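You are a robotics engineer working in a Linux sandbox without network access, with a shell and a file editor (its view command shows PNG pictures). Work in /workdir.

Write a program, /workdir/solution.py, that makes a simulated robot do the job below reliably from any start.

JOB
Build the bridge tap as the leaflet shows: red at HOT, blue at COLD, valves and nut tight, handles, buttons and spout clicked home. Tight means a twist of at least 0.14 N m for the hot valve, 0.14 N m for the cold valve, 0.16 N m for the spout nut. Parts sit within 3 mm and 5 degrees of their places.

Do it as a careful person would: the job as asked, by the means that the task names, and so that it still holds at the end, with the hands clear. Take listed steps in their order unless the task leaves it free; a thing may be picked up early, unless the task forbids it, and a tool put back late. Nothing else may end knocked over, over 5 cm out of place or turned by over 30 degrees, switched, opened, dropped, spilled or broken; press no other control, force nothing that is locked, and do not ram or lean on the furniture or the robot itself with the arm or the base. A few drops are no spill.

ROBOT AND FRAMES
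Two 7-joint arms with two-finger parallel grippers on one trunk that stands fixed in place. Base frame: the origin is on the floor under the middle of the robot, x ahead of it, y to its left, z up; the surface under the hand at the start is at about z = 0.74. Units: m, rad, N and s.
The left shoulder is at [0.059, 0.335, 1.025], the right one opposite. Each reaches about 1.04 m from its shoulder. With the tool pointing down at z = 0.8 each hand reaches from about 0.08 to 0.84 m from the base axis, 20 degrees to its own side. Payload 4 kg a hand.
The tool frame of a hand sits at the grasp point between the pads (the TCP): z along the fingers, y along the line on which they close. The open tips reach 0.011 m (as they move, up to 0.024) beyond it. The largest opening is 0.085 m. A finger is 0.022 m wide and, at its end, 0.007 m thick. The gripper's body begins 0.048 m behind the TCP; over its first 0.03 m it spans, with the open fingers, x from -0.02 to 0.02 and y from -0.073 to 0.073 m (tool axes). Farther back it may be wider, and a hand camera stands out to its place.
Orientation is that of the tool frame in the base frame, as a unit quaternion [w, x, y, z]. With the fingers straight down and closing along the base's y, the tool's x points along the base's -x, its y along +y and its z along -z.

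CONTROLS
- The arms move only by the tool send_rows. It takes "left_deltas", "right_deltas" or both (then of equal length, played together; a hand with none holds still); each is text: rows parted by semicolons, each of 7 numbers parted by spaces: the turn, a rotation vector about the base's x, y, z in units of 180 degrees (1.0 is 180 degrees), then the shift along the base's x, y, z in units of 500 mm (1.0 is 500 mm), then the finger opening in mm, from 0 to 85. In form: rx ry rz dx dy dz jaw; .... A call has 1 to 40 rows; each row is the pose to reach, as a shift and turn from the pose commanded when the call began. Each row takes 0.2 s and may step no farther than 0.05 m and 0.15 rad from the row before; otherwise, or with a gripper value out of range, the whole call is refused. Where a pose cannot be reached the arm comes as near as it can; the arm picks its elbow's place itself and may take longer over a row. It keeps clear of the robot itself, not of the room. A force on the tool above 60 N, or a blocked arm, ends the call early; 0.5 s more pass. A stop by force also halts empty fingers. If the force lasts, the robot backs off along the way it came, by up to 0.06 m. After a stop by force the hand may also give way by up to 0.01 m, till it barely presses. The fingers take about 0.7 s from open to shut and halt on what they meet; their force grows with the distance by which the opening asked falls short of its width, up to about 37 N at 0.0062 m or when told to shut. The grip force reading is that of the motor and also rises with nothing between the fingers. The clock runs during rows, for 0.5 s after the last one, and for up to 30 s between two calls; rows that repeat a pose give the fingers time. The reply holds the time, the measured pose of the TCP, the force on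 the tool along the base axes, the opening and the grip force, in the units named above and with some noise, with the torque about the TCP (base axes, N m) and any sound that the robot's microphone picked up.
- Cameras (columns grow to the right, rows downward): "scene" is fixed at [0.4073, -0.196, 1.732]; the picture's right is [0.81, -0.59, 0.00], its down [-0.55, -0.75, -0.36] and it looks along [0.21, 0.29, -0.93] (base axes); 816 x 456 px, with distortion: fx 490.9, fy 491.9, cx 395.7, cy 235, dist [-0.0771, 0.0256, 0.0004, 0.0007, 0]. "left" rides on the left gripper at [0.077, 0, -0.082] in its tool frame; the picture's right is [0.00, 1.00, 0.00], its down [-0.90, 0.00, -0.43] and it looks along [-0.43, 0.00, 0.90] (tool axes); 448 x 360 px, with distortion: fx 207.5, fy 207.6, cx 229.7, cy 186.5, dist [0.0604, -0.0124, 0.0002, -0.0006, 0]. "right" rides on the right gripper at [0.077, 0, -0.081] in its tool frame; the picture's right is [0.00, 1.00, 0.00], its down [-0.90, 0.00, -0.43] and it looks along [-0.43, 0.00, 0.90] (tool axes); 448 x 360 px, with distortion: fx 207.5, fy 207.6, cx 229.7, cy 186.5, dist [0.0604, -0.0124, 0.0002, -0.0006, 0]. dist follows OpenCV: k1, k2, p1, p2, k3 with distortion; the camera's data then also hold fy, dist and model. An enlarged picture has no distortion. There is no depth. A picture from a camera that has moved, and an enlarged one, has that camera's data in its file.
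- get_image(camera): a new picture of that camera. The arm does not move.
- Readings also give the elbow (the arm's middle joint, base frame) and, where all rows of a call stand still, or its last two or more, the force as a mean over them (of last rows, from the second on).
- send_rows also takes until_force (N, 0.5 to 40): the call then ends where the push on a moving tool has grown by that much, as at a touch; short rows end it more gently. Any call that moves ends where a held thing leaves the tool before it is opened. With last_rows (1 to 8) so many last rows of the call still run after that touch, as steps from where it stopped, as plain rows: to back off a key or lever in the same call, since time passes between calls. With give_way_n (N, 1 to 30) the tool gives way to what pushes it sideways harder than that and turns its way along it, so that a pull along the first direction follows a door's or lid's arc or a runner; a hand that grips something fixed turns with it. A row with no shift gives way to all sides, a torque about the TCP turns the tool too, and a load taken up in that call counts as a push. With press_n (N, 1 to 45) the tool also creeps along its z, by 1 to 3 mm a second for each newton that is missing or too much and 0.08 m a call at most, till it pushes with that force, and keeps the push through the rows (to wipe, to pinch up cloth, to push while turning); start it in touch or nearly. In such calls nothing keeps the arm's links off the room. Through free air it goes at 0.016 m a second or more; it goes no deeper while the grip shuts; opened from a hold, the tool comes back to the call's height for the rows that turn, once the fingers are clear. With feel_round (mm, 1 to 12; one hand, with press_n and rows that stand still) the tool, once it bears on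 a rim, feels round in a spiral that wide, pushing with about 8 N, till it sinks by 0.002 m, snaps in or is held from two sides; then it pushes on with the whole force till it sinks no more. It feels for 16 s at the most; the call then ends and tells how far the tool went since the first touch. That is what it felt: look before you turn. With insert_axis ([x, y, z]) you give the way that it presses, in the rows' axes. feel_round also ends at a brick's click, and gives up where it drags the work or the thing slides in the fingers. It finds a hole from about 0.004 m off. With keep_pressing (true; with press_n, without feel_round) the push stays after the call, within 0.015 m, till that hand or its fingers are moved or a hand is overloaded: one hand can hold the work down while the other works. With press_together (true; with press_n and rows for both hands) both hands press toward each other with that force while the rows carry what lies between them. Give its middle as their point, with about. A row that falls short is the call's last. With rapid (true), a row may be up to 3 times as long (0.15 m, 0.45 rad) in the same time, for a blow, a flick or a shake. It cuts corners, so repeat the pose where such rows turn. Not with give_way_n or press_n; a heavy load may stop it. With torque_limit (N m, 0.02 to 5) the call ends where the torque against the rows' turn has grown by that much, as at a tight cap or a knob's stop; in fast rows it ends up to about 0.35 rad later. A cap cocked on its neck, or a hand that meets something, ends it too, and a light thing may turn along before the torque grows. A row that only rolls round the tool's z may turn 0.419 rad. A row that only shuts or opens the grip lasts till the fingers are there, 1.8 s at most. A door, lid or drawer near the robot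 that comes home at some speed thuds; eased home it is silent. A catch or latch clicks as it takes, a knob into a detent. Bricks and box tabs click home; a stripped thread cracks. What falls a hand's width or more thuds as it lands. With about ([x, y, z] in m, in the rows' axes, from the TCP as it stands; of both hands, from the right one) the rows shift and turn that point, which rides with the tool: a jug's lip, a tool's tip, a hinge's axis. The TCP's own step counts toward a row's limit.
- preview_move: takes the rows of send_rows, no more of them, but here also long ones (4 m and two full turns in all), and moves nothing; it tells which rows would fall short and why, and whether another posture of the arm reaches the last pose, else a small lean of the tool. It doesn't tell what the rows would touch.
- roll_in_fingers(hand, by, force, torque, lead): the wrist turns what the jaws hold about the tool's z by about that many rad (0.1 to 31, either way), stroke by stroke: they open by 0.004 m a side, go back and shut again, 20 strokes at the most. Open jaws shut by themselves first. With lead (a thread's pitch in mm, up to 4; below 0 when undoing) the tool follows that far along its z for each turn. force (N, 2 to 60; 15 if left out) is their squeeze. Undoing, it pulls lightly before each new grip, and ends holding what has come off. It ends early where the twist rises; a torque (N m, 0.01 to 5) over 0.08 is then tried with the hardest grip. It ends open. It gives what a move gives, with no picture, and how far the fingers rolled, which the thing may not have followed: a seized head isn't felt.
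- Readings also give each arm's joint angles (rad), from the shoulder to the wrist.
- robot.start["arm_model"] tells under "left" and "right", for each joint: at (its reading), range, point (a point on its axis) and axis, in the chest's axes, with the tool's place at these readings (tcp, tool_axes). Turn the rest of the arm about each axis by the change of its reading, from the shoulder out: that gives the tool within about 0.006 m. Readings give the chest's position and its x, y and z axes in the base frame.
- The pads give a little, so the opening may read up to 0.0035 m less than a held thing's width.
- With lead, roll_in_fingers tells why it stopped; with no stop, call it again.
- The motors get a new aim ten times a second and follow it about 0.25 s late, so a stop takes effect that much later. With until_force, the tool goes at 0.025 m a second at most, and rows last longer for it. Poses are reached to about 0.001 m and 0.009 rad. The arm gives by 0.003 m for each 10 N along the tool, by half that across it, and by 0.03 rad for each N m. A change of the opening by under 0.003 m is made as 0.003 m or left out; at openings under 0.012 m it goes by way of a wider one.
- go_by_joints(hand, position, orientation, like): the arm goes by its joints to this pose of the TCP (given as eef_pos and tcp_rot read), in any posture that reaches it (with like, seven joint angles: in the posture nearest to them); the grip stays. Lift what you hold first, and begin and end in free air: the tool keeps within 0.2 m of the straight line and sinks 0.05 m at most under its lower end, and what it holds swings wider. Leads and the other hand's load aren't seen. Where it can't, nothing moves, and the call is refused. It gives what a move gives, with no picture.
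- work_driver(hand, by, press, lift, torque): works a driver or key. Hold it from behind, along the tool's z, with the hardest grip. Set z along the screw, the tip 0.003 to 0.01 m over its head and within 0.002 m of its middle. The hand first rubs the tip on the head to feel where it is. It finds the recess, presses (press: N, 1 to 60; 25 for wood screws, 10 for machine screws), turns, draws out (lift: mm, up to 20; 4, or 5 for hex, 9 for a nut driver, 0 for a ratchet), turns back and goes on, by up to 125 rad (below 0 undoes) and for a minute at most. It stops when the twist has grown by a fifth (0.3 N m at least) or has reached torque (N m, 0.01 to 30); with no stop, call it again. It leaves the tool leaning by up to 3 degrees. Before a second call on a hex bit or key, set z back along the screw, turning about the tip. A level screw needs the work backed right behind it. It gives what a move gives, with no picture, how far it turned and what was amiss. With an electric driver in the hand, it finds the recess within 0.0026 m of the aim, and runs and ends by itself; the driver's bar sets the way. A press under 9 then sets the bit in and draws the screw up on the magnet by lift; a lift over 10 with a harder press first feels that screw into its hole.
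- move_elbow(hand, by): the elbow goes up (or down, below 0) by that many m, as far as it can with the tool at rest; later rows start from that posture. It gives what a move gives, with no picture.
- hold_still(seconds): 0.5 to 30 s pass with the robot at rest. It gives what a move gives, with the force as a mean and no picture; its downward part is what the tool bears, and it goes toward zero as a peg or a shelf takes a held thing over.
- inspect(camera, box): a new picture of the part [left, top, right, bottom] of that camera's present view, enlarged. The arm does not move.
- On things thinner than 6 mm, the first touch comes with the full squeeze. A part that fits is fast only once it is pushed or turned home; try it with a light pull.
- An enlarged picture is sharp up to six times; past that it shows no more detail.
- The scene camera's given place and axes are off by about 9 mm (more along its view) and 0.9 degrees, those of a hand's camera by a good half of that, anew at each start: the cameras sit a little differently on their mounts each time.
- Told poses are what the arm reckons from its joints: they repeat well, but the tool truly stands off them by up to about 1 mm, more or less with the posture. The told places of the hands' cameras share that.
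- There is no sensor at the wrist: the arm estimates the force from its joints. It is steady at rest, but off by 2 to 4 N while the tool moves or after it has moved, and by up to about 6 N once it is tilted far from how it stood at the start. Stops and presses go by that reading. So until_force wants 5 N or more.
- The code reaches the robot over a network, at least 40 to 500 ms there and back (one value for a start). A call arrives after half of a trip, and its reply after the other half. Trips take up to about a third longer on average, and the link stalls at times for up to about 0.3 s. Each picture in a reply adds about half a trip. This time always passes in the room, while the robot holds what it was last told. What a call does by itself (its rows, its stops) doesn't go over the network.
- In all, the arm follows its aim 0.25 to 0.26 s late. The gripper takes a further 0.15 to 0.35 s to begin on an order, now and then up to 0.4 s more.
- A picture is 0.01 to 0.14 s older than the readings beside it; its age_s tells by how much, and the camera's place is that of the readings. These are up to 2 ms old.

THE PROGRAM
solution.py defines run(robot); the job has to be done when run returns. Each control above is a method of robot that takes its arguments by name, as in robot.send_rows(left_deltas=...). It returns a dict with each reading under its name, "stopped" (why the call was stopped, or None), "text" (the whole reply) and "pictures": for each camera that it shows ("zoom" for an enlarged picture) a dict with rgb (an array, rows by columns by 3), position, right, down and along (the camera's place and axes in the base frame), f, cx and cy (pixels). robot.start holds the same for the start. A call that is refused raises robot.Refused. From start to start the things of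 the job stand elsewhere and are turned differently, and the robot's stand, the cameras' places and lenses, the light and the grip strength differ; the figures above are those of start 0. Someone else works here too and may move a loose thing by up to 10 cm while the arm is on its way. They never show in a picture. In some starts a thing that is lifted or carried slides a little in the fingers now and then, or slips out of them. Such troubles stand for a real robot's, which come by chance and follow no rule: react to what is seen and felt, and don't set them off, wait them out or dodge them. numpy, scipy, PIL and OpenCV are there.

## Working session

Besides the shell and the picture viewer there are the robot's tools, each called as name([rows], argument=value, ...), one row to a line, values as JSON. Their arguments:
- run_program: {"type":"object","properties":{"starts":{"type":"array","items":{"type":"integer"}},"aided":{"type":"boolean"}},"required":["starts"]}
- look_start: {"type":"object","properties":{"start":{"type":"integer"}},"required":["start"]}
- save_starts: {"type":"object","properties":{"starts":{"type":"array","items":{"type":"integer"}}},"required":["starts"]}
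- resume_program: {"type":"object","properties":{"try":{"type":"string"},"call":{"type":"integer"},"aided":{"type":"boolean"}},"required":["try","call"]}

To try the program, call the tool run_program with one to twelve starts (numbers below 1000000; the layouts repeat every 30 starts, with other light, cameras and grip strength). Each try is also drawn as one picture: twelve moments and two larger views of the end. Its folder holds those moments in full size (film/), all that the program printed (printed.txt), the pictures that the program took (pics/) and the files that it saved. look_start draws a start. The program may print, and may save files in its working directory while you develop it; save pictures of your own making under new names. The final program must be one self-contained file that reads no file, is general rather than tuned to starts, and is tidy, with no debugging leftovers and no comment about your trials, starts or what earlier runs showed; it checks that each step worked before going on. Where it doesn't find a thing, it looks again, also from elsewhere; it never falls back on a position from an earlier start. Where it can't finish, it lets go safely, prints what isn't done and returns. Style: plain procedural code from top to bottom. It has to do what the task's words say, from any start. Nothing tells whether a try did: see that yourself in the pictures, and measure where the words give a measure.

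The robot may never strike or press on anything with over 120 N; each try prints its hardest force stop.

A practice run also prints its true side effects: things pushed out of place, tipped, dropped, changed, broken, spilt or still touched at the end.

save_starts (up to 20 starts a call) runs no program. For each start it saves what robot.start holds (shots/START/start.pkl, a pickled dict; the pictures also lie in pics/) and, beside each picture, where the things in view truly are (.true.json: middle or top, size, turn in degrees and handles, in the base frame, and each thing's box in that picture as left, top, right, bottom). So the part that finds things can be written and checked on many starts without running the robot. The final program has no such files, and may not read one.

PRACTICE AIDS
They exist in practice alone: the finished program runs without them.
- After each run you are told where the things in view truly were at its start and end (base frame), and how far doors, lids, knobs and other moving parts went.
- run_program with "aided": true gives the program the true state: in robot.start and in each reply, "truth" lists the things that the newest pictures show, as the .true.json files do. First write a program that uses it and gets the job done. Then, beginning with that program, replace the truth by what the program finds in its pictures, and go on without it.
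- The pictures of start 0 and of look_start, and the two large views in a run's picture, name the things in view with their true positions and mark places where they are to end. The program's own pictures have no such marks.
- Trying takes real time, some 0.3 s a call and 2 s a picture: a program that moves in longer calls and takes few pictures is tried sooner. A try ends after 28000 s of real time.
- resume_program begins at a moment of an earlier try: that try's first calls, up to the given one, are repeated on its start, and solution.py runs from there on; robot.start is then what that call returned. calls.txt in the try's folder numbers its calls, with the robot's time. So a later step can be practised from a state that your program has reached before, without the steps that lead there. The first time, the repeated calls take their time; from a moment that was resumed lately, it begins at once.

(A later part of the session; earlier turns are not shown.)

run_program(starts=[16,17,18,19,20,22,23,24,25,26,27,28], aided=true)

```text
start 16: the program ran to its end; ended at 1560 s after 743 calls; force stops 0; side effects: none; picture: runs/019_start16/film.png
truly, at the start (base frame, m): valve shroud middle [0.595, 0.27, 0.763], turned -90.0 degrees; valve shroud middle [0.675, 0.27, 0.763], turned -90.0 degrees; bearing ring middle [0.755, 0.27, 0.755], turned -90.0 degrees; hot valve middle [0.66, 0.18, 0.783], turned -90.0 degrees; hot handle middle [0.595, -0.28, 0.764], turned -90.0 degrees; hot button middle [0.765, 0.18, 0.775], turned -90.0 degrees; cold valve middle [0.595, 0.18, 0.783], turned -90.0 degrees; cold handle middle [0.695, -0.28, 0.764], turned -70.0 degrees; cold button middle [0.715, 0.18, 0.775], turned -90.0 degrees; spout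 nut middle [0.57, -0.185, 0.759], turned -90.0 degrees; swivel spout middle [0.82, -0.074, 0.828], turned 180.0 degrees; tap body middle [0.665, 0.0, 0.792], turned -90.0 degrees; tap board middle [0.685, 0.0, 0.761], turned -90.0 degrees
truly, at the end (base frame, m): valve shroud middle [0.666, -0.075, 0.825], turned -120.0 degrees; valve shroud middle [0.667, 0.075, 0.825], turned -120.0 degrees; bearing ring middle [0.666, 0.001, 0.821], turned -120.0 degrees; hot valve middle [0.666, 0.075, 0.823], turned -104.0 degrees; hot handle middle [0.666, 0.075, 0.852], turned -89.0 degrees; hot button middle [0.666, 0.075, 0.867], turned -106.0 degrees; cold valve middle [0.666, -0.075, 0.823], turned -103.0 degrees; cold handle middle [0.666, -0.075, 0.852], turned -90.0 degrees; cold button middle [0.666, -0.075, 0.867], turned -135.0 degrees; spout nut middle [0.666, 0.0, 0.833], turned -74.0 degrees; swivel spout middle [0.623, -0.269, 0.762], turned -7.0 degrees
0.616, -0.274], [0.678, -0.071], [0.679, 0.04], [0.638, 0.256]]
  best_pose    #675 1378s spout  q 0.64 [ 546.2 -324.7  765.8] tilt 93>-1 yaw 89.2 | [0.622, -0.271, 0.762] 0.747 y-7.0 t92
  best_pose    #681 1402s spout  q 0.67 [ 545.5 -326.5  762.6] tilt 90>1 yaw 90.7 | [0.622, -0.271, 0.762] 0.747 y-7.0 t92
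  LOCATE #681 1402s spout [ 0.649 -0.268  0.763] found cpu 26
  plan True None cpu 0.1
  plan False ('right', 'lean 1.20 cam 0.93 tilt 0.37 twist -0.01') cpu 0.1
  close_look   #683 1418s spout  q 0.70 [ 543.6 -324.8  762.6] tilt 90>-1 yaw 89.5 | [0.622, -0.271, 0.762] 0.747 y-7.0 t92
  release ('[ 546.2 -325.   764.8] tilt 89>-0 yaw 90.0', 'tool tilt 0.35') cpu 0.2
  LOST #690 1429s spout [ 0.623 -0.271  0.752] ['put_down'] [0.0851, 0.0179]
  CHANGES #696 1436s [[0.845, -0.116], [0.652, -0.265]]
  CHANGES #696 1436s [[0.842, -0.122], [0.616, -0.274], [0.678, -0.071], [0.679, 0.04], [0.638, 0.256]]
  best_pose    #702 1446s spout  q 0.66 [ 551.  -324.   764.4] tilt 93>0 yaw 90.1 | [0.624, -0.27, 0.762] 0.747 y-7.0 t92
  best_pose    #708 1468s spout  q 0.66 [ 547.4 -323.   765.1] tilt 93>-1 yaw 89.2 | [0.624, -0.27, 0.762] 0.747 y-7.0 t92
  LOCATE #708 1468s spout [ 0.652 -0.265  0.763] found cpu 25
  plan True None cpu 0.1
  plan False ('right', 'lean 1.30 cam 0.96 tilt 0.32 twist -0.03') cpu 0.1
  close_look   #710 1483s spout  q 0.80 [ 547.1 -323.2  765.1] tilt 93>-0 yaw 89.6 | [0.624, -0.27, 0.762] 0.747 y-7.0 t92
  release ('[ 546.2 -325.   766.6] tilt 92>-0 yaw 90.0', 'tool tilt 0.30') cpu 0.2
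  LOST #715 1492s spout [ 0.623 -0.271  0.75 ] ['put_down'] [0.0851, 0.0179]
  CHANGES #721 1498s [[0.845, -0.116], [0.65, -0.266]]
  CHANGES #721 1498s [[0.842, -0.122], [0.616, -0.274], [0.678, -0.071], [0.679, 0.04], [0.638, 0.256]]
  best_pose    #727 1509s spout  q 0.64 [ 546.1 -325.4  764.3] tilt 92>-0 yaw 89.8 | [0.623, -0.271, 0.762] 0.747 y-6.0 t92
  best_pose    #733 1531s spout  q 0.70 [ 546.8 -327.2  762.6] tilt 90>1 yaw 91.4 | [0.623, -0.271, 0.762] 0.747 y-6.0 t92
  LOCATE #733 1531s spout [ 0.65  -0.266  0.763] found cpu 25
  plan True None cpu 0.1
  plan False ('right', 'lean 1.30 cam 0.96 tilt 0.28 twist 0.01') cpu 0.1
  close_look   #735 1547s spout  q 0.85 [ 546.2 -325.7  763.8] tilt 91>0 yaw 90.5 | [0.623, -0.271, 0.762] 0.747 y-6.0 t92
  release ('[ 546.1 -324.8  766.6] tilt 92>-0 yaw 89.8', 'tool tilt 0.30') cpu 0.2
  LOST #740 1556s spout [ 0.622 -0.271  0.749] ['put_down'] [0.0851, 0.0179]
Not done: spout
END #743 1560s ++++++++++-

start 17: the program ran to its end; ended at 776 s after 451 calls; force stops 0; side effects: none; picture: runs/019_start17/film.png
truly, at the start (base frame, m): valve shroud middle [0.595, 0.27, 0.763], turned -90.0 degrees; valve shroud middle [0.675, 0.27, 0.763], turned -90.0 degrees; bearing ring middle [0.755, 0.27, 0.755], turned -90.0 degrees; hot valve middle [0.66, 0.18, 0.783], turned -90.0 degrees; hot handle middle [0.595, -0.28, 0.764], turned -90.0 degrees; hot button middle [0.765, 0.18, 0.775], turned -90.0 degrees; cold valve middle [0.595, 0.18, 0.783], turned -90.0 degrees; cold handle middle [0.695, -0.28, 0.764], turned -70.0 degrees; cold button middle [0.715, 0.18, 0.775], turned -90.0 degrees; spout nut middle [0.57, -0.185, 0.759], turned -90.0 degrees; swivel spout middle [0.82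, -0.074, 0.828], turned 180.0 degrees; tap body middle [0.665, 0.0, 0.792], turned -90.0 degrees; tap board middle [0.685, 0.0, 0.761], turned -90.0 degrees
truly, at the end (base frame, m): valve shroud middle [0.666, 0.075, 0.825], turned -120.0 degrees; valve shroud middle [0.667, -0.075, 0.825], turned -120.0 degrees; bearing ring middle [0.665, 0.0, 0.821], turned -120.0 degrees; hot valve middle [0.666, 0.075, 0.823], turned -91.0 degrees; hot handle middle [0.666, 0.075, 0.852], turned -89.0 degrees; hot button middle [0.666, 0.075, 0.867], turned -106.0 degrees; cold valve middle [0.666, -0.075, 0.823], turned -104.0 degrees; cold handle middle [0.666, -0.075, 0.852], turned -91.0 degrees; cold button middle [0.666, -0.075, 0.867], turned -90.0 degrees; spout nut middle [0.666, 0.0, 0.833], turned -74.0 degrees; swivel spout middle [0.612, 0.0, 0.889], turned -90.0 degrees
666.4 -74.3 858.7] tilt 0>-0 yaw 0.0 | [0.666, -0.075, 0.867] 0.859 y-90.0 t0
PART 9 button red #383 680s
  plan True ('left', 'lean 0.06 cam 0.06 tilt 0.06 twist -0.05') cpu 0.2
  close_look   #389 688s button q 0.91 [765.5 180.  766.7] tilt 0>0 yaw 0.0 | [0.766, 0.18, 0.775] 0.767 y-90.0 t0
  sight_held3  #394 695s button q 0.74 [626.   98.5 888.8] tilt 1>-0 yaw -14.9 | [0.627, 0.098, 0.898] 0.89 y-105.0 t0
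  sight_site   #395 695s site   q 0.61 [665.8  74.5 750.7] tilt 0>-0 yaw -0.1 | [0.666, 0.0, 0.792] 0.751 y-90.0 t0
  sight_held1  #397 697s button q 0.79 [665.7  74.5 872.4] tilt 1>0 yaw -14.9 | [0.667, 0.074, 0.882] 0.874 y-105.0 t1
  press 8 foot ['110.6'] #399 700s left [0.6658, 0.0752, 0.8947] F [-0.3, 2.4, 7.3] w 0.0216
  sight_placed #404 705s button q 0.86 [666.1  74.7 858.5] tilt 1>0 yaw 0.0 | [0.666, 0.075, 0.868] 0.86 y-106.0 t0
   ! #407 710s ['press', 'press'] {'heard': 'snap'}
  press 15 foot [] #407 710s left [0.6671, 0.0746, 0.8981] F [-1.2, 3.7, 14.3] w 0.0
  sight_placed #411 714s button q 0.83 [666.2  75.  858.7] tilt 0>-0 yaw 0.0 | [0.666, 0.075, 0.867] 0.859 y-106.0 t0
PART 10 spout None #411 714s
  plan True ('right', 'lean 0.80 cam 0.72 tilt 0.79 twist 0.00') cpu 0.2
  close_look   #417 722s spout  q 0.78 [ 821.3 -129.   750.2] tilt 2>85 yaw 86.3 | [0.821, -0.074, 0.828] 0.748 y179.0 t2
  sight_held1  #422 730s spout  q 0.74 [633.4 -43.4 867.9] tilt 0>-0 yaw -176.7 | [0.579, -0.048, 0.945] 0.867 y-87.0 t0
   SLID [ 0.9  0.5 -2. ] [ 2.5  0.1 -2. ]
  sight_site   #423 730s site   q 0.65 [666.3   2.2 750.7] tilt 0>-0 yaw 0.0 | [0.666, 0.0, 0.792] 0.751 y-90.0 t0
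  sight_held1  #425 733s spout  q 0.86 [666.9   1.7 849. ] tilt 0>0 yaw -179.5 | [0.612, 0.001, 0.926] 0.847 y-90.0 t0
  press 8 foot ['62.6'] #429 741s right [0.6677, -0.0078, 0.8735] F [-3.5, 0.1, 6.9] w 0.018
  sight_placed #436 750s spout  q 0.64 [664.1   1.5 812.7] tilt 0>-0 yaw 179.8 | [0.61, 0.001, 0.889] 0.809 y-91.0 t2
  plan True ('right', 'lean 0.70 cam 0.64 tilt 0.70 twist 1.33') cpu 0.4
  press 15 foot ['61.7'] #441 760s right [0.6673, -0.0066, 0.8768] F [-1.4, 0.8, 14.5] w 0.018
  press 25 foot ['61.3'] #442 762s right [0.6677, -0.0066, 0.8764] F [-4.1, -1.6, 24.9] w 0.018
   ! #443 763s ['press', 'press'] {'heard': 'snap'}
  press 35 foot ['60.3'] #443 763s right [0.6679, -0.0069, 0.8754] F [-5.6, -3.3, 35.2] w 0.018
  sight_placed #450 773s spout  q 0.75 [665.6   1.7 813. ] tilt 0>-0 yaw -179.7 | [0.612, 0.0, 0.889] 0.811 y-90.0 t0
END #451 776s +++++++++++

start 18: the program ran to its end; ended at 913 s after 450 calls; force stops 0; side effects: none; picture: runs/019_start18/film.png
truly, at the start (base frame, m): valve shroud middle [0.595, 0.27, 0.763], turned -90.0 degrees; valve shroud middle [0.675, 0.27, 0.763], turned -90.0 degrees; bearing ring middle [0.755, 0.27, 0.755], turned -90.0 degrees; hot valve middle [0.66, 0.18, 0.783], turned -90.0 degrees; hot handle middle [0.595, -0.28, 0.764], turned -90.0 degrees; hot button middle [0.765, 0.18, 0.775], turned -90.0 degrees; cold valve middle [0.595, 0.18, 0.783], turned -90.0 degrees; cold handle middle [0.695, -0.28, 0.764], turned -70.0 degrees; cold button middle [0.715, 0.18, 0.775], turned -90.0 degrees; spout nut middle [0.57, -0.185, 0.759], turned -90.0 degrees; swivel spout middle [0.82, -0.074, 0.828], turned 180.0 degrees; tap body middle [0.665, 0.0, 0.792], turned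 -90.0 degrees
truly, at the end (base frame, m): valve shroud middle [0.666, 0.075, 0.825], turned -120.0 degrees; valve shroud middle [0.665, -0.075, 0.825], turned -121.0 degrees; bearing ring middle [0.665, 0.001, 0.821], turned -120.0 degrees; hot valve middle [0.666, 0.075, 0.823], turned -90.0 degrees; hot handle middle [0.666, 0.075, 0.852], turned -92.0 degrees; hot button middle [0.666, 0.075, 0.867], turned -107.0 degrees; cold valve middle [0.666, -0.075, 0.823], turned -105.0 degrees; cold handle middle [0.666, -0.075, 0.852], turned -90.0 degrees; cold button middle [0.666, -0.075, 0.867], turned -137.0 degrees; spout nut middle [0.666, 0.0, 0.833], turned -73.0 degrees; swivel spout middle [0.611, 0.0, 0.889], turned -90.0 degrees
.0
  sight_placed #381 805s button q 0.91 [665.7 -75.1 858.8] tilt 0>0 yaw -0.3 | [0.665, -0.075, 0.867] 0.859 y-137.0 t0
PART 9 button red #381 805s
  plan True ('left', 'lean 0.06 cam 0.06 tilt 0.06 twist -0.05') cpu 0.2
  close_look   #387 814s button q 0.91 [765.1 179.6 766.8] tilt 0>-0 yaw 0.0 | [0.765, 0.18, 0.775] 0.767 y-90.0 t0
  sight_held1  #392 821s button q 0.78 [625.9  97.4 889.9] tilt 0>-0 yaw -15.3 | [0.627, 0.097, 0.898] 0.89 y-105.0 t0
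  sight_site   #393 821s site   q 0.58 [665.1  74.9 750.8] tilt 0>-0 yaw -0.2 | [0.665, 0.0, 0.792] 0.751 y-90.0 t0
  sight_held1  #395 823s button q 0.78 [665.3  75.1 872.2] tilt 0>-0 yaw -15.3 | [0.666, 0.075, 0.881] 0.873 y-105.0 t0
  press 8 foot ['110.9'] #398 827s left [0.6656, 0.0751, 0.8948] F [-2.5, 1.3, 8.5] w 0.0216
  sight_placed #403 832s button q 0.88 [665.3  75.1 860.3] tilt 0>-0 yaw -0.3 | [0.665, 0.075, 0.868] 0.86 y-107.0 t0
  press 15 foot [] #406 838s left [0.6657, 0.0744, 0.8992] F [0.4, -0.7, 14.7] w 0.0
   ! #407 839s ['press', 'press'] {'heard': 'snap'}
  press 25 foot [] #407 839s left [0.6656, 0.0746, 0.8982] F [-4.8, 2.3, 24.0] w 0.0
  sight_placed #411 844s button q 0.88 [665.6  74.9 858.8] tilt 0>-0 yaw -0.3 | [0.666, 0.075, 0.867] 0.859 y-107.0 t0
PART 10 spout None #411 844s
  plan True ('right', 'lean 0.80 cam 0.72 tilt 0.78 twist -0.01') cpu 0.3
  close_look   #417 852s spout  q 0.76 [ 821.6 -130.4  751. ] tilt 2>80 yaw 87.9 | [0.821, -0.074, 0.828] 0.748 y179.0 t2
  sight_held1  #422 862s spout  q 0.76 [631.8 -44.4 864.8] tilt 1>-0 yaw -179.5 | [0.578, -0.046, 0.946] 0.868 y-89.0 t1
  sight_site   #423 862s site   q 0.70 [665.9  -0.7 750.8] tilt 0>-0 yaw -0.3 | [0.666, 0.0, 0.792] 0.751 y-90.0 t0
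  sight_held1  #425 864s spout  q 0.78 [666.1  -1.2 849.7] tilt 0>0 yaw 179.0 | [0.612, -0.002, 0.929] 0.851 y-90.0 t0
  press 8 foot ['60.2'] #428 872s right [0.6687, -0.009, 0.8739] F [-1.4, -1.9, 6.2] w 0.0181
  sight_placed #435 881s spout  q 0.67 [666.    0.2 813.4] tilt 1>-164 yaw -179.5 | [0.609, -0.001, 0.889] 0.809 y-89.0 t2
  plan True ('left', 'lean 0.70 cam 0.64 tilt 0.69 twist -1.33') cpu 0.5
  press 15 foot ['62.0'] #441 896s left [0.668, 0.0085, 0.8763] F [-4.0, 3.6, 15.5] w 0.0181
   ! #442 898s ['press', 'press'] {'heard': 'snap'}
  press 25 foot ['61.1'] #442 898s left [0.6679, 0.0083, 0.8754] F [-5.9, 5.0, 25.0] w 0.0181
  sight_placed #449 907s spout  q 0.66 [666.    0.  810.8] tilt 0>-0 yaw -179.6 | [0.611, 0.0, 0.889] 0.811 y-90.0 t0
END #450 913s +++++++++++

start 19: the program ran to its end; ended at 1168 s after 527 calls; force stops 0; side effects: none; picture: runs/019_start19/film.png
truly, at the start (base frame, m): valve shroud middle [0.595, 0.27, 0.763], turned -90.0 degrees; valve shroud middle [0.675, 0.27, 0.763], turned -90.0 degrees; bearing ring middle [0.755, 0.27, 0.755], turned -90.0 degrees; hot valve middle [0.66, 0.18, 0.783], turned -90.0 degrees; hot handle middle [0.595, -0.28, 0.764], turned -90.0 degrees; hot button middle [0.765, 0.18, 0.775], turned -90.0 degrees; cold valve middle [0.595, 0.18, 0.783], turned -90.0 degrees; cold handle middle [0.695, -0.28, 0.764], turned -70.0 degrees; cold button middle [0.715, 0.18, 0.775], turned -90.0 degrees; spout nut middle [0.57, -0.185, 0.759], turned -90.0 degrees; swivel spout middle [0.82, -0.074, 0.828], turned 180.0 degrees; tap body middle [0.665, 0.0, 0.792], turned -90.0 degrees; tap board middle [0.685, 0.0, 0.761], turned -90.0 degrees
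truly, at the end (base frame, m): valve shroud middle [0.665, 0.075, 0.825], turned -120.0 degrees; valve shroud middle [0.666, -0.076, 0.825], turned -120.0 degrees; bearing ring middle [0.665, 0.0, 0.821], turned -120.0 degrees; hot valve middle [0.666, 0.075, 0.823], turned -89.0 degrees; hot handle middle [0.666, 0.075, 0.852], turned -88.0 degrees; hot button middle [0.666, 0.075, 0.867], turned -109.0 degrees; cold valve middle [0.665, -0.075, 0.823], turned -102.0 degrees; cold handle middle [0.665, -0.075, 0.852], turned -90.0 degrees; cold button middle [0.665, -0.075, 0.867], turned -133.0 degrees; spout nut middle [0.666, 0.0, 0.833], turned -75.0 degrees; swivel spout middle [0.609, 0.0, 0.889], turned -90.0 degrees
0.2 849.9] tilt 0>0 yaw 179.4 | [0.613, 0.001, 0.927] 0.849 y-90.0 t0
  press 8 foot ['80.8'] #422 893s right [0.6685, -0.0086, 0.8938] F [-3.0, -2.5, 6.0] w 0.018
   ! #423 896s ['bring', 'set_in'] {'stopped': 'stopped in row 5 (right hand): it sank and bears again, or is held from two sides'}
  press 8 foot ['62.2'] #424 900s right [0.6667, -0.0093, 0.8752] F [-1.4, -1.2, 6.1] w 0.018
  sight_placed #431 910s spout  q 0.63 [663.2  -2.6 808.6] tilt 1>93 yaw 179.5 | [0.609, 0.0, 0.889] 0.809 y-90.0 t2
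  LOST #431 910s spout [0.613 0.    0.889] ['sight_placed'] [0.0852, 0.0852]
  CHANGES #435 919s [[0.661, -0.244], [0.848, -0.189], [0.382, 0.034], [0.4, 0.222]]
  CHANGES #435 919s [[0.655, -0.232], [0.694, 0.193], [0.626, 0.243]]
  best_pose    #439 926s spout  q 0.13 [263.1   1.9 766.9] tilt 80>84 yaw -7.1 | [0.609, 0.0, 0.889] 0.809 y-90.0 t2
  LOCATE #439 926s spout [0.382 0.034 0.763] none cpu 9
  best_pose    #446 950s spout  q 0.18 [ 598.8 -129.3  764.8] tilt 1>157 yaw -84.2 | [0.609, 0.0, 0.889] 0.809 y-90.0 t2
  LOCATE #446 950s spout [ 0.661 -0.244  0.763] none cpu 9
  best_pose    #450 965s spout  q 0.37 [ 912.7 -222.   739.5] tilt 89>91 yaw -179.0 | [0.609, 0.0, 0.889] 0.809 y-90.0 t2
  LOCATE #450 965s spout [ 0.848 -0.189  0.763] none cpu 17
  best_pose    #455 990s spout  q 0.27 [502.4 323.9 776.2] tilt 16>-166 yaw -90.2 | [0.609, 0.0, 0.889] 0.809 y-90.0 t2
  LOCATE #455 990s spout [0.4   0.222 0.763] none cpu 11
  best_pose    #459 1008s spout  q 0.42 [566.3   1.  828.2] tilt 7>-171 yaw -3.0 | [0.609, 0.0, 0.889] 0.809 y-90.0 t2
  best_pose    #463 1038s spout  q 0.54 [554.2  12.9 786.1] tilt 4>-97 yaw -2.5 | [0.609, 0.0, 0.889] 0.809 y-90.0 t2
  LOCATE #463 1038s spout [0.613 0.    0.889] none cpu 47
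  best_pose    #469 1077s spout  q 0.30 [601.7 180.1 730.5] tilt 2>171 yaw -4.8 | [0.609, 0.0, 0.889] 0.809 y-90.0 t2
  LOCATE #469 1077s spout [0.694 0.193 0.763] none cpu 15
  best_pose    #475 1105s spout  q 0.24 [656.9 192.5 764.1] tilt 3>28 yaw -158.7 | [0.609, 0.0, 0.889] 0.809 y-90.0 t2
  LOCATE #475 1105s spout [0.626 0.243 0.763] none cpu 11
  identify     #486 1123s valve  q 0.63 [660.1 181.4 737.2] tilt 2>-111 yaw -0.0 | [0.666, 0.075, 0.823] 0.793 y-89.0 t0
  identify     #487 1123s valve  q 0.43 [597.  180.2 739.3] tilt 3>-178 yaw -0.0 | [0.666, 0.075, 0.823] 0.793 y-89.0 t0
  identify     #510 1147s spout  q 0.36 [563.9  -2.8 751. ] tilt 0>0 yaw -0.0 | [0.609, 0.0, 0.889] 0.809 y-90.0 t2
Not done: spout
END #527 1168s ++++++++++-

start 20: the program ran to its end; ended at 1105 s after 519 calls; force stops 0; side effects: none; picture: runs/019_start20/film.png
truly, at the start (base frame, m): valve shroud middle [0.595, 0.27, 0.763], turned -90.0 degrees; valve shroud middle [0.675, 0.27, 0.763], turned -90.0 degrees; bearing ring middle [0.755, 0.27, 0.755], turned -90.0 degrees; hot valve middle [0.66, 0.18, 0.783], turned -90.0 degrees; hot handle middle [0.595, -0.28, 0.764], turned -90.0 degrees; hot button middle [0.765, 0.18, 0.775], turned -90.0 degrees; cold valve middle [0.595, 0.18, 0.783], turned -90.0 degrees; cold handle middle [0.695, -0.28, 0.764], turned -70.0 degrees; cold button middle [0.715, 0.18, 0.775], turned -90.0 degrees; spout nut middle [0.57, -0.185, 0.759], turned -90.0 degrees; swivel spout middle [0.82, -0.073, 0.828], turned 180.0 degrees; tap body middle [0.665, 0.0, 0.792], turned -90.0 degrees
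truly, at the end (base frame, m): valve shroud middle [0.665, -0.076, 0.825], turned -121.0 degrees; valve shroud middle [0.665, 0.074, 0.825], turned -106.0 degrees; bearing ring middle [0.665, -0.001, 0.821], turned -121.0 degrees; hot valve middle [0.665, 0.075, 0.823], turned -102.0 degrees; hot handle middle [0.665, 0.075, 0.852], turned -90.0 degrees; hot button middle [0.665, 0.075, 0.867], turned -93.0 degrees; cold valve middle [0.665, -0.075, 0.823], turned -100.0 degrees; cold handle middle [0.665, -0.075, 0.852], turned -90.0 degrees; cold button middle [0.665, -0.075, 0.867], turned -136.0 degrees; spout nut middle [0.665, 0.0, 0.833], turned -75.0 degrees; swivel spout middle [0.609, -0.001, 0.889], turned -89.0 degrees
truly, parts that move: hinge adjusting screw turns from 0 (shut) to 360 (open) degrees: 0 at the start, 0 to 0 on the way, 0 at the end; top wide island unit drawer slides from 0 (shut) to 475 (open) mm: 0 at the start, 0 to 0 on the way, 0 at the end
ight_site   #400 755s site   q 0.67 [665.   -1.6 751.4] tilt 0>-0 yaw -0.6 | [0.665, 0.0, 0.792] 0.751 y-90.0 t0
  sight_held1  #402 759s spout  q 0.75 [665.1  -1.3 849.9] tilt 0>-0 yaw 178.4 | [0.612, 0.0, 0.926] 0.848 y-90.0 t0
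  press 8 foot ['63.4'] #407 770s right [0.6685, -0.0106, 0.8771] F [0.4, -0.7, 6.4] w 0.018
  sight_placed #414 780s spout  q 0.62 [666.6  -1.8 804.6] tilt 2>-179 yaw 179.6 | [0.609, -0.001, 0.889] 0.809 y-89.0 t2
  LOST #414 780s spout [ 0.611 -0.001  0.89 ] ['sight_placed'] [0.0853, 0.0853]
  CHANGES #418 788s [[0.93, -0.446], [0.844, -0.124], [0.646, -0.008], [0.608, -0.194]]
  CHANGES #418 788s [[0.836, -0.132], [0.657, -0.009], [0.648, 0.234], [0.596, -0.279]]
  best_pose    #424 800s spout  q 0.50 [521.8  -4.2 811.6] tilt 13>4 yaw -0.3 | [0.609, -0.001, 0.889] 0.809 y-89.0 t2
  best_pose    #428 830s spout  q 0.49 [594.1   3.5 784.2] tilt 14>-172 yaw -0.5 | [0.609, -0.001, 0.889] 0.809 y-89.0 t2
  LOCATE #428 830s spout [ 0.646 -0.008  0.763] none cpu 43
  best_pose    #434 862s spout  q 0.33 [ 615.1 -115.9  746.1] tilt 5>-126 yaw -16.7 | [0.609, -0.001, 0.889] 0.809 y-89.0 t2
  LOCATE #434 862s spout [ 0.608 -0.194  0.763] none cpu 10
  best_pose    #438 878s spout  q 0.39 [899.1 -38.8 773.5] tilt 98>-94 yaw 175.2 | [0.609, -0.001, 0.889] 0.809 y-89.0 t2
  best_pose    #442 900s spout  q 0.39 [896.3 -40.6 776.3] tilt 101>-91 yaw 177.0 | [0.609, -0.001, 0.889] 0.809 y-89.0 t2
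  LOCATE #442 900s spout [ 0.844 -0.124  0.763] none cpu 33
  best_pose    #446 924s spout  q 0.50 [544.   -7.8 792.8] tilt 2>77 yaw 0.3 | [0.609, -0.001, 0.889] 0.809 y-89.0 t2
  best_pose    #450 956s spout  q 0.49 [554.3  -5.4 802.1] tilt 3>26 yaw 0.8 | [0.609, -0.001, 0.889] 0.809 y-89.0 t2
  LOCATE #450 956s spout [ 0.611 -0.001  0.89 ] none cpu 47
  best_pose    #454 985s spout  q 0.27 [ 788.3 -424.9  762.9] tilt 69>7 yaw -80.7 | [0.609, -0.001, 0.889] 0.809 y-89.0 t2
  LOCATE #454 985s spout [ 0.93  -0.446  0.763] none cpu 11
  best_pose    #461 1010s spout  q 0.33 [702.6 208.4 786.6] tilt 90>174 yaw -95.6 | [0.609, -0.001, 0.889] 0.809 y-89.0 t2
  LOCATE #461 1010s spout [0.648 0.234 0.763] none cpu 16
  best_pose    #468 1049s spout  q 0.22 [ 653.8 -345.4  763.1] tilt 92>-179 yaw 91.1 | [0.609, -0.001, 0.889] 0.809 y-89.0 t2
  LOCATE #468 1049s spout [ 0.596 -0.279  0.763] none cpu 9
  identify     #480 1068s valve  q 0.39 [596.1 181.7 753.4] tilt 0>-0 yaw 0.0 | [0.665, 0.075, 0.823] 0.793 y-102.0 t0
Not done: spout
END #519 1105s ++++++++++-

start 22: the program ran to its end; ended at 901 s after 415 calls; force stops 0; side effects: none; picture: runs/019_start22/film.png
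truly, at the start (base frame, m): valve shroud middle [0.595, 0.27, 0.763], turned -90.0 degrees; valve shroud middle [0.675, 0.27, 0.763], turned -90.0 degrees; bearing ring middle [0.755, 0.27, 0.755], turned -90.0 degrees; hot valve middle [0.66, 0.18, 0.783], turned -90.0 degrees; hot handle middle [0.595, -0.28, 0.764], turned -90.0 degrees; hot button middle [0.765, 0.18, 0.775], turned -90.0 degrees; cold valve middle [0.595, 0.18, 0.783], turned -90.0 degrees; cold handle middle [0.695, -0.28, 0.764], turned -70.0 degrees; cold button middle [0.715, 0.18, 0.775], turned -90.0 degrees; spout nut middle [0.57, -0.185, 0.759], turned -90.0 degrees; swivel spout middle [0.82, -0.074, 0.828], turned 180.0 degrees; tap body middle [0.665, 0.0, 0.792], turned -90.0 degrees; tap board middle [0.685, 0.0, 0.761], turned -90.0 degrees
truly, at the end (base frame, m): valve shroud middle [0.665, -0.074, 0.825], turned -120.0 degrees; valve shroud middle [0.665, 0.075, 0.825], turned -120.0 degrees; bearing ring middle [0.666, 0.0, 0.821], turned -120.0 degrees; hot valve middle [0.665, 0.075, 0.823], turned -90.0 degrees; hot handle middle [0.665, 0.075, 0.852], turned -90.0 degrees; hot button middle [0.665, 0.075, 0.867], turned -106.0 degrees; cold valve middle [0.665, -0.075, 0.823], turned -103.0 degrees; cold handle middle [0.665, -0.075, 0.852], turned -90.0 degrees; cold button middle [0.665, -0.075, 0.867], turned -132.0 degrees; spout nut middle [0.665, 0.0, 0.833], turned -75.0 degrees; swivel spout middle [0.611, -0.001, 0.889], turned -89.0 degrees
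3 778s button q 0.90 [665.  -75.  858.3] tilt 0>-0 yaw 0.3 | [0.665, -0.075, 0.867] 0.859 y-132.0 t0
PART 9 button red #343 778s
  plan True ('left', 'lean 0.06 cam 0.06 tilt 0.06 twist -0.05') cpu 0.2
  close_look   #349 788s button q 0.99 [764.8 179.3 766.3] tilt 0>0 yaw 0.0 | [0.765, 0.18, 0.775] 0.767 y-90.0 t0
  sight_held1  #354 795s button q 0.84 [624.3  96.9 888.9] tilt 0>-0 yaw -14.6 | [0.625, 0.097, 0.898] 0.89 y-105.0 t0
  sight_site   #355 795s site   q 0.63 [664.8  75.  750.3] tilt 0>-0 yaw 0.5 | [0.665, 0.0, 0.792] 0.751 y-90.0 t0
  sight_held1  #357 798s button q 0.87 [665.   75.7 872.9] tilt 1>-0 yaw -14.5 | [0.666, 0.075, 0.882] 0.874 y-104.0 t0
  press 8 foot ['108.2'] #359 802s left [0.6646, 0.0752, 0.8915] F [-0.6, 1.8, 6.7] w 0.0217
  sight_placed #364 808s button q 0.85 [665.3  74.6 859.8] tilt 0>-0 yaw 0.3 | [0.666, 0.075, 0.868] 0.86 y-106.0 t0
  press 15 foot [] #368 815s left [0.6664, 0.0738, 0.8997] F [-3.6, 1.6, 14.7] w 0.0
  press 25 foot [] #369 816s left [0.6664, 0.0737, 0.8994] F [-6.7, 3.0, 25.0] w 0.0
   ! #370 818s ['press', 'press'] {'heard': 'snap'}
  press 35 foot [] #370 818s left [0.666, 0.0736, 0.8985] F [-9.8, 3.9, 34.4] w 0.0
  sight_placed #374 822s button q 0.93 [665.   75.  858.3] tilt 0>-0 yaw 0.3 | [0.665, 0.075, 0.867] 0.859 y-106.0 t0
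PART 10 spout None #374 822s
  plan True ('right', 'lean 0.80 cam 0.72 tilt 0.79 twist 0.00') cpu 0.3
  close_look   #380 832s spout  q 0.75 [ 820.5 -129.7  749.2] tilt 2>79 yaw 88.0 | [0.821, -0.073, 0.828] 0.748 y179.0 t2
  sight_held1  #385 842s spout  q 0.82 [632.4 -45.7 863.9] tilt 0>0 yaw -178.4 | [0.579, -0.048, 0.947] 0.869 y-89.0 t0
   SLID [-2.   0.3  0.2] [ 0.7 -0.2 -0.7]
  sight_site   #386 842s site   q 0.75 [664.1   0.6 750.3] tilt 0>-0 yaw 0.3 | [0.665, 0.0, 0.792] 0.751 y-90.0 t0
  sight_held1  #388 845s spout  q 0.78 [664.1   0.7 848.3] tilt 0>0 yaw -179.5 | [0.61, -0.001, 0.931] 0.853 y-90.0 t0
  press 8 foot ['56.9'] #393 857s right [0.6665, -0.0085, 0.872] F [2.1, 0.4, 6.0] w 0.0178
  sight_placed #400 867s spout  q 0.66 [662.2  -0.1 812.3] tilt 0>-0 yaw -179.7 | [0.609, 0.0, 0.889] 0.809 y-90.0 t2
  plan True ('left', 'lean 0.70 cam 0.64 tilt 0.70 twist -1.33') cpu 0.5
   ! #407 885s ['press', 'press'] {'heard': 'snap'}
  press 15 foot ['60.6'] #407 885s left [0.6673, 0.0076, 0.8743] F [-1.2, 0.1, 13.5] w 0.0178
  sight_placed #414 896s spout  q 0.68 [665.    0.5 811.6] tilt 0>0 yaw -179.0 | [0.611, -0.001, 0.889] 0.811 y-89.0 t0
END #415 901s +++++++++++

start 23: the program ran to its end; ended at 1300 s after 581 calls; force stops 0; side effects: none; picture: runs/019_start23/film.png
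truly, at the start (base frame, m): valve shroud middle [0.595, 0.27, 0.763], turned -90.0 degrees; valve shroud middle [0.675, 0.27, 0.763], turned -90.0 degrees; bearing ring middle [0.755, 0.27, 0.755], turned -90.0 degrees; hot valve middle [0.66, 0.18, 0.783], turned -90.0 degrees; hot handle middle [0.595, -0.28, 0.764], turned -90.0 degrees; hot button middle [0.765, 0.18, 0.775], turned -90.0 degrees; cold valve middle [0.595, 0.18, 0.783], turned -90.0 degrees; cold handle middle [0.695, -0.28, 0.764], turned -70.0 degrees; cold button middle [0.715, 0.18, 0.775], turned -90.0 degrees; spout nut middle [0.57, -0.185, 0.759], turned -90.0 degrees; swivel spout middle [0.82, -0.074, 0.828], turned 180.0 degrees; tap body middle [0.665, 0.0, 0.792], turned -90.0 degrees
truly, at the end (base frame, m): valve shroud middle [0.666, -0.075, 0.825], turned -120.0 degrees; valve shroud middle [0.666, 0.075, 0.825], turned -115.0 degrees; bearing ring middle [0.666, 0.0, 0.821], turned -120.0 degrees; hot valve middle [0.666, 0.075, 0.823], turned -100.0 degrees; hot handle middle [0.666, 0.075, 0.852], turned -90.0 degrees; hot button middle [0.666, 0.075, 0.867], turned -105.0 degrees; cold valve middle [0.666, -0.075, 0.823], turned -104.0 degrees; cold handle middle [0.666, -0.075, 0.852], turned -91.0 degrees; cold button middle [0.666, -0.075, 0.867], turned -134.0 degrees; spout nut middle [0.666, 0.0, 0.833], turned -73.0 degrees; swivel spout middle [0.612, 0.0, 0.889], turned -90.0 degrees
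 810. ] tilt 5>157 yaw 179.7 | [0.612, 0.0, 0.889] 0.811 y-90.0 t0
  LOST #463 878s spout [0.609 0.    0.888] ['sight_placed'] [0.0851, 0.0851]
  CHANGES #467 888s [[0.848, -0.113], [0.636, 0.117], [0.649, 0.011], [0.608, -0.189]]
  CHANGES #467 888s [[0.648, 0.227], [0.844, -0.122], [0.664, 0.011], [0.599, -0.274]]
  best_pose    #473 900s spout  q 0.41 [596.9  14.2 764.1] tilt 10>-174 yaw -9.0 | [0.612, 0.0, 0.889] 0.811 y-90.0 t0
  best_pose    #477 934s spout  q 0.47 [600.5  16.1 761.1] tilt 7>-156 yaw -8.0 | [0.612, 0.0, 0.889] 0.811 y-90.0 t0
  LOCATE #477 934s spout [0.649 0.011 0.763] none cpu 52
  best_pose    #483 970s spout  q 0.38 [580.4 144.1 781.9] tilt 90>3 yaw -87.0 | [0.612, 0.0, 0.889] 0.811 y-90.0 t0
  best_pose    #489 1011s spout  q 0.36 [748.4 144.1 778.4] tilt 91>179 yaw -91.1 | [0.612, 0.0, 0.889] 0.811 y-90.0 t0
  LOCATE #489 1011s spout [0.636 0.117 0.763] none cpu 54
  best_pose    #496 1055s spout  q 0.36 [ 626.6 -114.5  737.2] tilt 8>-134 yaw -13.1 | [0.612, 0.0, 0.889] 0.811 y-90.0 t0
  LOCATE #496 1055s spout [ 0.608 -0.189  0.763] none cpu 13
  best_pose    #500 1073s spout  q 0.37 [841.3   4.2 789.9] tilt 87>-91 yaw -0.5 | [0.612, 0.0, 0.889] 0.811 y-90.0 t0
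  LOCATE #500 1073s spout [ 0.848 -0.113  0.763] none cpu 15
  best_pose    #504 1094s spout  q 0.39 [518.2  86.7 864. ] tilt 93>4 yaw -85.9 | [0.612, 0.0, 0.889] 0.811 y-90.0 t0
  best_pose    #509 1130s spout  q 0.39 [540.7 -30.9 817.2] tilt 69>-3 yaw 86.4 | [0.612, 0.0, 0.889] 0.811 y-90.0 t0
  LOCATE #509 1130s spout [0.609 0.    0.888] none cpu 49
  best_pose    #515 1169s spout  q 0.32 [537.8 206.  736.7] tilt 84>2 yaw -87.6 | [0.612, 0.0, 0.889] 0.811 y-90.0 t0
  LOCATE #515 1169s spout [0.648 0.227 0.763] none cpu 16
  best_pose    #521 1197s spout  q 0.37 [615.   -4.8 750.3] tilt 91>90 yaw 0.1 | [0.612, 0.0, 0.889] 0.811 y-90.0 t0
  LOCATE #521 1197s spout [0.664 0.011 0.763] none cpu 27
  best_pose    #528 1242s spout  q 0.18 [ 526.  -204.2  749.4] tilt 95>-97 yaw -7.9 | [0.612, 0.0, 0.889] 0.811 y-90.0 t0
  LOCATE #528 1242s spout [ 0.599 -0.274  0.763] none cpu 8
  identify     #540 1260s valve  q 0.41 [597.2 179.7 739.9] tilt 2>-172 yaw -0.0 | [0.666, 0.075, 0.823] 0.793 y-100.0 t0
  identify     #541 1260s valve  q 0.61 [660.  180.4 738.3] tilt 1>-80 yaw -0.0 | [0.666, 0.075, 0.823] 0.793 y-100.0 t0
  identify     #564 1281s spout  q 0.35 [568.   -3.2 751.1] tilt 0>0 yaw -0.0 | [0.612, 0.0, 0.889] 0.811 y-90.0 t0
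Not done: spout
END #581 1300s ++++++++++-

start 24: the program ran to its end; ended at 1535 s after 610 calls; force stops 0; side effects: none; picture: runs/019_start24/film.png
truly, at the start (base frame, m): valve shroud middle [0.595, 0.27, 0.763], turned -90.0 degrees; valve shroud middle [0.675, 0.27, 0.763], turned -90.0 degrees; bearing ring middle [0.755, 0.27, 0.755], turned -90.0 degrees; hot valve middle [0.66, 0.18, 0.783], turned -90.0 degrees; hot handle middle [0.595, -0.28, 0.764], turned -90.0 degrees; hot button middle [0.765, 0.18, 0.775], turned -90.0 degrees; cold valve middle [0.595, 0.18, 0.783], turned -90.0 degrees; cold handle middle [0.695, -0.28, 0.764], turned -70.0 degrees; cold button middle [0.715, 0.18, 0.775], turned -90.0 degrees; spout nut middle [0.57, -0.185, 0.759], turned -90.0 degrees; swivel spout middle [0.82, -0.073, 0.828], turned 180.0 degrees; tap body middle [0.665, 0.0, 0.792], turned -90.0 degrees; tap board middle [0.685, 0.0, 0.761], turned -90.0 degrees
truly, at the end (base frame, m): valve shroud middle [0.666, -0.076, 0.825], turned -120.0 degrees; valve shroud middle [0.666, 0.075, 0.825], turned -120.0 degrees; bearing ring middle [0.666, 0.0, 0.821], turned -120.0 degrees; hot valve middle [0.666, 0.075, 0.823], turned -104.0 degrees; hot handle middle [0.666, 0.075, 0.852], turned -90.0 degrees; hot button middle [0.666, 0.075, 0.867], turned -106.0 degrees; cold valve middle [0.666, -0.075, 0.823], turned -103.0 degrees; cold handle middle [0.666, -0.075, 0.852], turned -90.0 degrees; cold button middle [0.666, -0.075, 0.867], turned -90.0 degrees; spout nut middle [0.666, 0.0, 0.833], turned -75.0 degrees; swivel spout middle [0.829, -0.108, 0.764], turned 0.0 degrees

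  plan True None cpu 0.1
  plan False None cpu 0.1
  LOST #561 1331s spout [ 0.829 -0.108  0.765] ['lay_better'] [0.0848, 0.0852]
  CHANGES #565 1348s [[0.9, 0.08], [0.865, -0.103]]
  CHANGES #565 1348s [[0.866, -0.115], [0.684, -0.007], [0.649, 0.236], [0.595, -0.27]]
  best_pose    #569 1354s spout  q 0.48 [ 795.7 -197.4  746.1] tilt 87>34 yaw 124.1 | [0.829, -0.108, 0.764] 0.736 y0.0 t97
  best_pose    #573 1374s spout  q 0.77 [ 810.6 -200.1  767.4] tilt 97>44 yaw 133.0 | [0.829, -0.108, 0.764] 0.736 y0.0 t97
  LOCATE #573 1374s spout [ 0.865 -0.103  0.763] found cpu 27
  plan True None cpu 0.1
  plan False None cpu 0.1
  LOST #573 1374s spout [ 0.829 -0.108  0.764] ['lay_better'] [0.0848, 0.0852]
  CHANGES #577 1392s [[0.9, 0.08], [0.865, -0.103]]
  CHANGES #577 1392s [[0.867, -0.113], [0.684, -0.005], [0.649, 0.234], [0.595, -0.268]]
  best_pose    #581 1399s spout  q 0.47 [ 819.8 -200.9  753.3] tilt 86>45 yaw 134.8 | [0.829, -0.108, 0.764] 0.736 y0.0 t97
  best_pose    #585 1420s spout  q 0.73 [ 810.5 -200.1  769. ] tilt 98>44 yaw 132.9 | [0.829, -0.108, 0.764] 0.736 y0.0 t97
  LOCATE #585 1420s spout [ 0.865 -0.103  0.763] found cpu 30
  plan True None cpu 0.1
  plan False None cpu 0.1
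  LOST #585 1420s spout [ 0.829 -0.108  0.765] ['lay_better'] [0.0848, 0.0852]
  CHANGES #589 1441s [[0.9, 0.082], [0.865, -0.103]]
  CHANGES #589 1441s [[0.866, -0.115], [0.684, -0.005], [0.652, 0.236], [0.597, -0.27]]
  best_pose    #593 1447s spout  q 0.63 [ 804.2 -199.9  762.1] tilt 94>41 yaw 130.5 | [0.829, -0.108, 0.764] 0.736 y0.0 t97
  best_pose    #597 1468s spout  q 0.75 [ 810.4 -200.1  767.6] tilt 97>44 yaw 132.9 | [0.829, -0.108, 0.764] 0.736 y0.0 t97
  LOCATE #597 1468s spout [ 0.865 -0.103  0.763] found cpu 28
  plan True None cpu 0.1
  plan False None cpu 0.1
  LOST #597 1468s spout [ 0.829 -0.108  0.764] ['lay_better'] [0.0848, 0.0852]
  CHANGES #601 1485s [[0.902, 0.082], [0.865, -0.103]]
  CHANGES #601 1485s [[0.867, -0.113], [0.684, -0.005], [0.649, 0.236], [0.595, -0.268]]
  best_pose    #605 1492s spout  q 0.57 [ 802.2 -198.7  756.8] tilt 92>40 yaw 129.6 | [0.829, -0.108, 0.764] 0.736 y0.0 t97
  best_pose    #609 1514s spout  q 0.65 [ 805.5 -200.2  765.7] tilt 95>42 yaw 131.1 | [0.829, -0.108, 0.764] 0.736 y0.0 t97
  LOCATE #609 1514s spout [ 0.865 -0.103  0.763] found cpu 34
  plan True None cpu 0.1
  plan False None cpu 0.1
  LOST #609 1514s spout [ 0.827 -0.109  0.765] ['lay_better'] [0.0848, 0.0852]
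Not done: spout
END #610 1535s ++++++++++-

start 25: the program ran to its end; ended at 1244 s after 563 calls; force stops 0; side effects: none; picture: runs/019_start25/film.png
truly, at the start (base frame, m): valve shroud middle [0.595, 0.27, 0.763], turned -90.0 degrees; valve shroud middle [0.675, 0.27, 0.763], turned -90.0 degrees; bearing ring middle [0.755, 0.27, 0.755], turned -90.0 degrees; hot valve middle [0.66, 0.18, 0.783], turned -90.0 degrees; hot handle middle [0.595, -0.28, 0.764], turned -90.0 degrees; hot button middle [0.765, 0.18, 0.775], turned -90.0 degrees; cold valve middle [0.595, 0.18, 0.783], turned -90.0 degrees; cold handle middle [0.695, -0.28, 0.764], turned -70.0 degrees; cold button middle [0.715, 0.18, 0.775], turned -90.0 degrees; spout nut middle [0.57, -0.185, 0.759], turned -90.0 degrees; swivel spout middle [0.82, -0.074, 0.828], turned 180.0 degrees; tap body middle [0.665, 0.0, 0.792], turned -90.0 degrees; tap board middle [0.685, 0.0, 0.761], turned -90.0 degrees
truly, at the end (base frame, m): valve shroud middle [0.665, 0.075, 0.825], turned -163.0 degrees; valve shroud middle [0.666, -0.075, 0.825], turned -120.0 degrees; bearing ring middle [0.665, 0.0, 0.821], turned -120.0 degrees; hot valve middle [0.666, 0.075, 0.823], turned -104.0 degrees; hot handle middle [0.666, 0.075, 0.852], turned -88.0 degrees; hot button middle [0.666, 0.075, 0.867], turned -107.0 degrees; cold valve middle [0.665, -0.075, 0.823], turned -112.0 degrees; cold handle middle [0.665, -0.075, 0.852], turned -89.0 degrees; cold button middle [0.665, -0.075, 0.867], turned -133.0 degrees; spout nut middle [0.665, 0.0, 0.833], turned -73.0 degrees; swivel spout middle [0.609, -0.001, 0.889], turned -89.0 degrees
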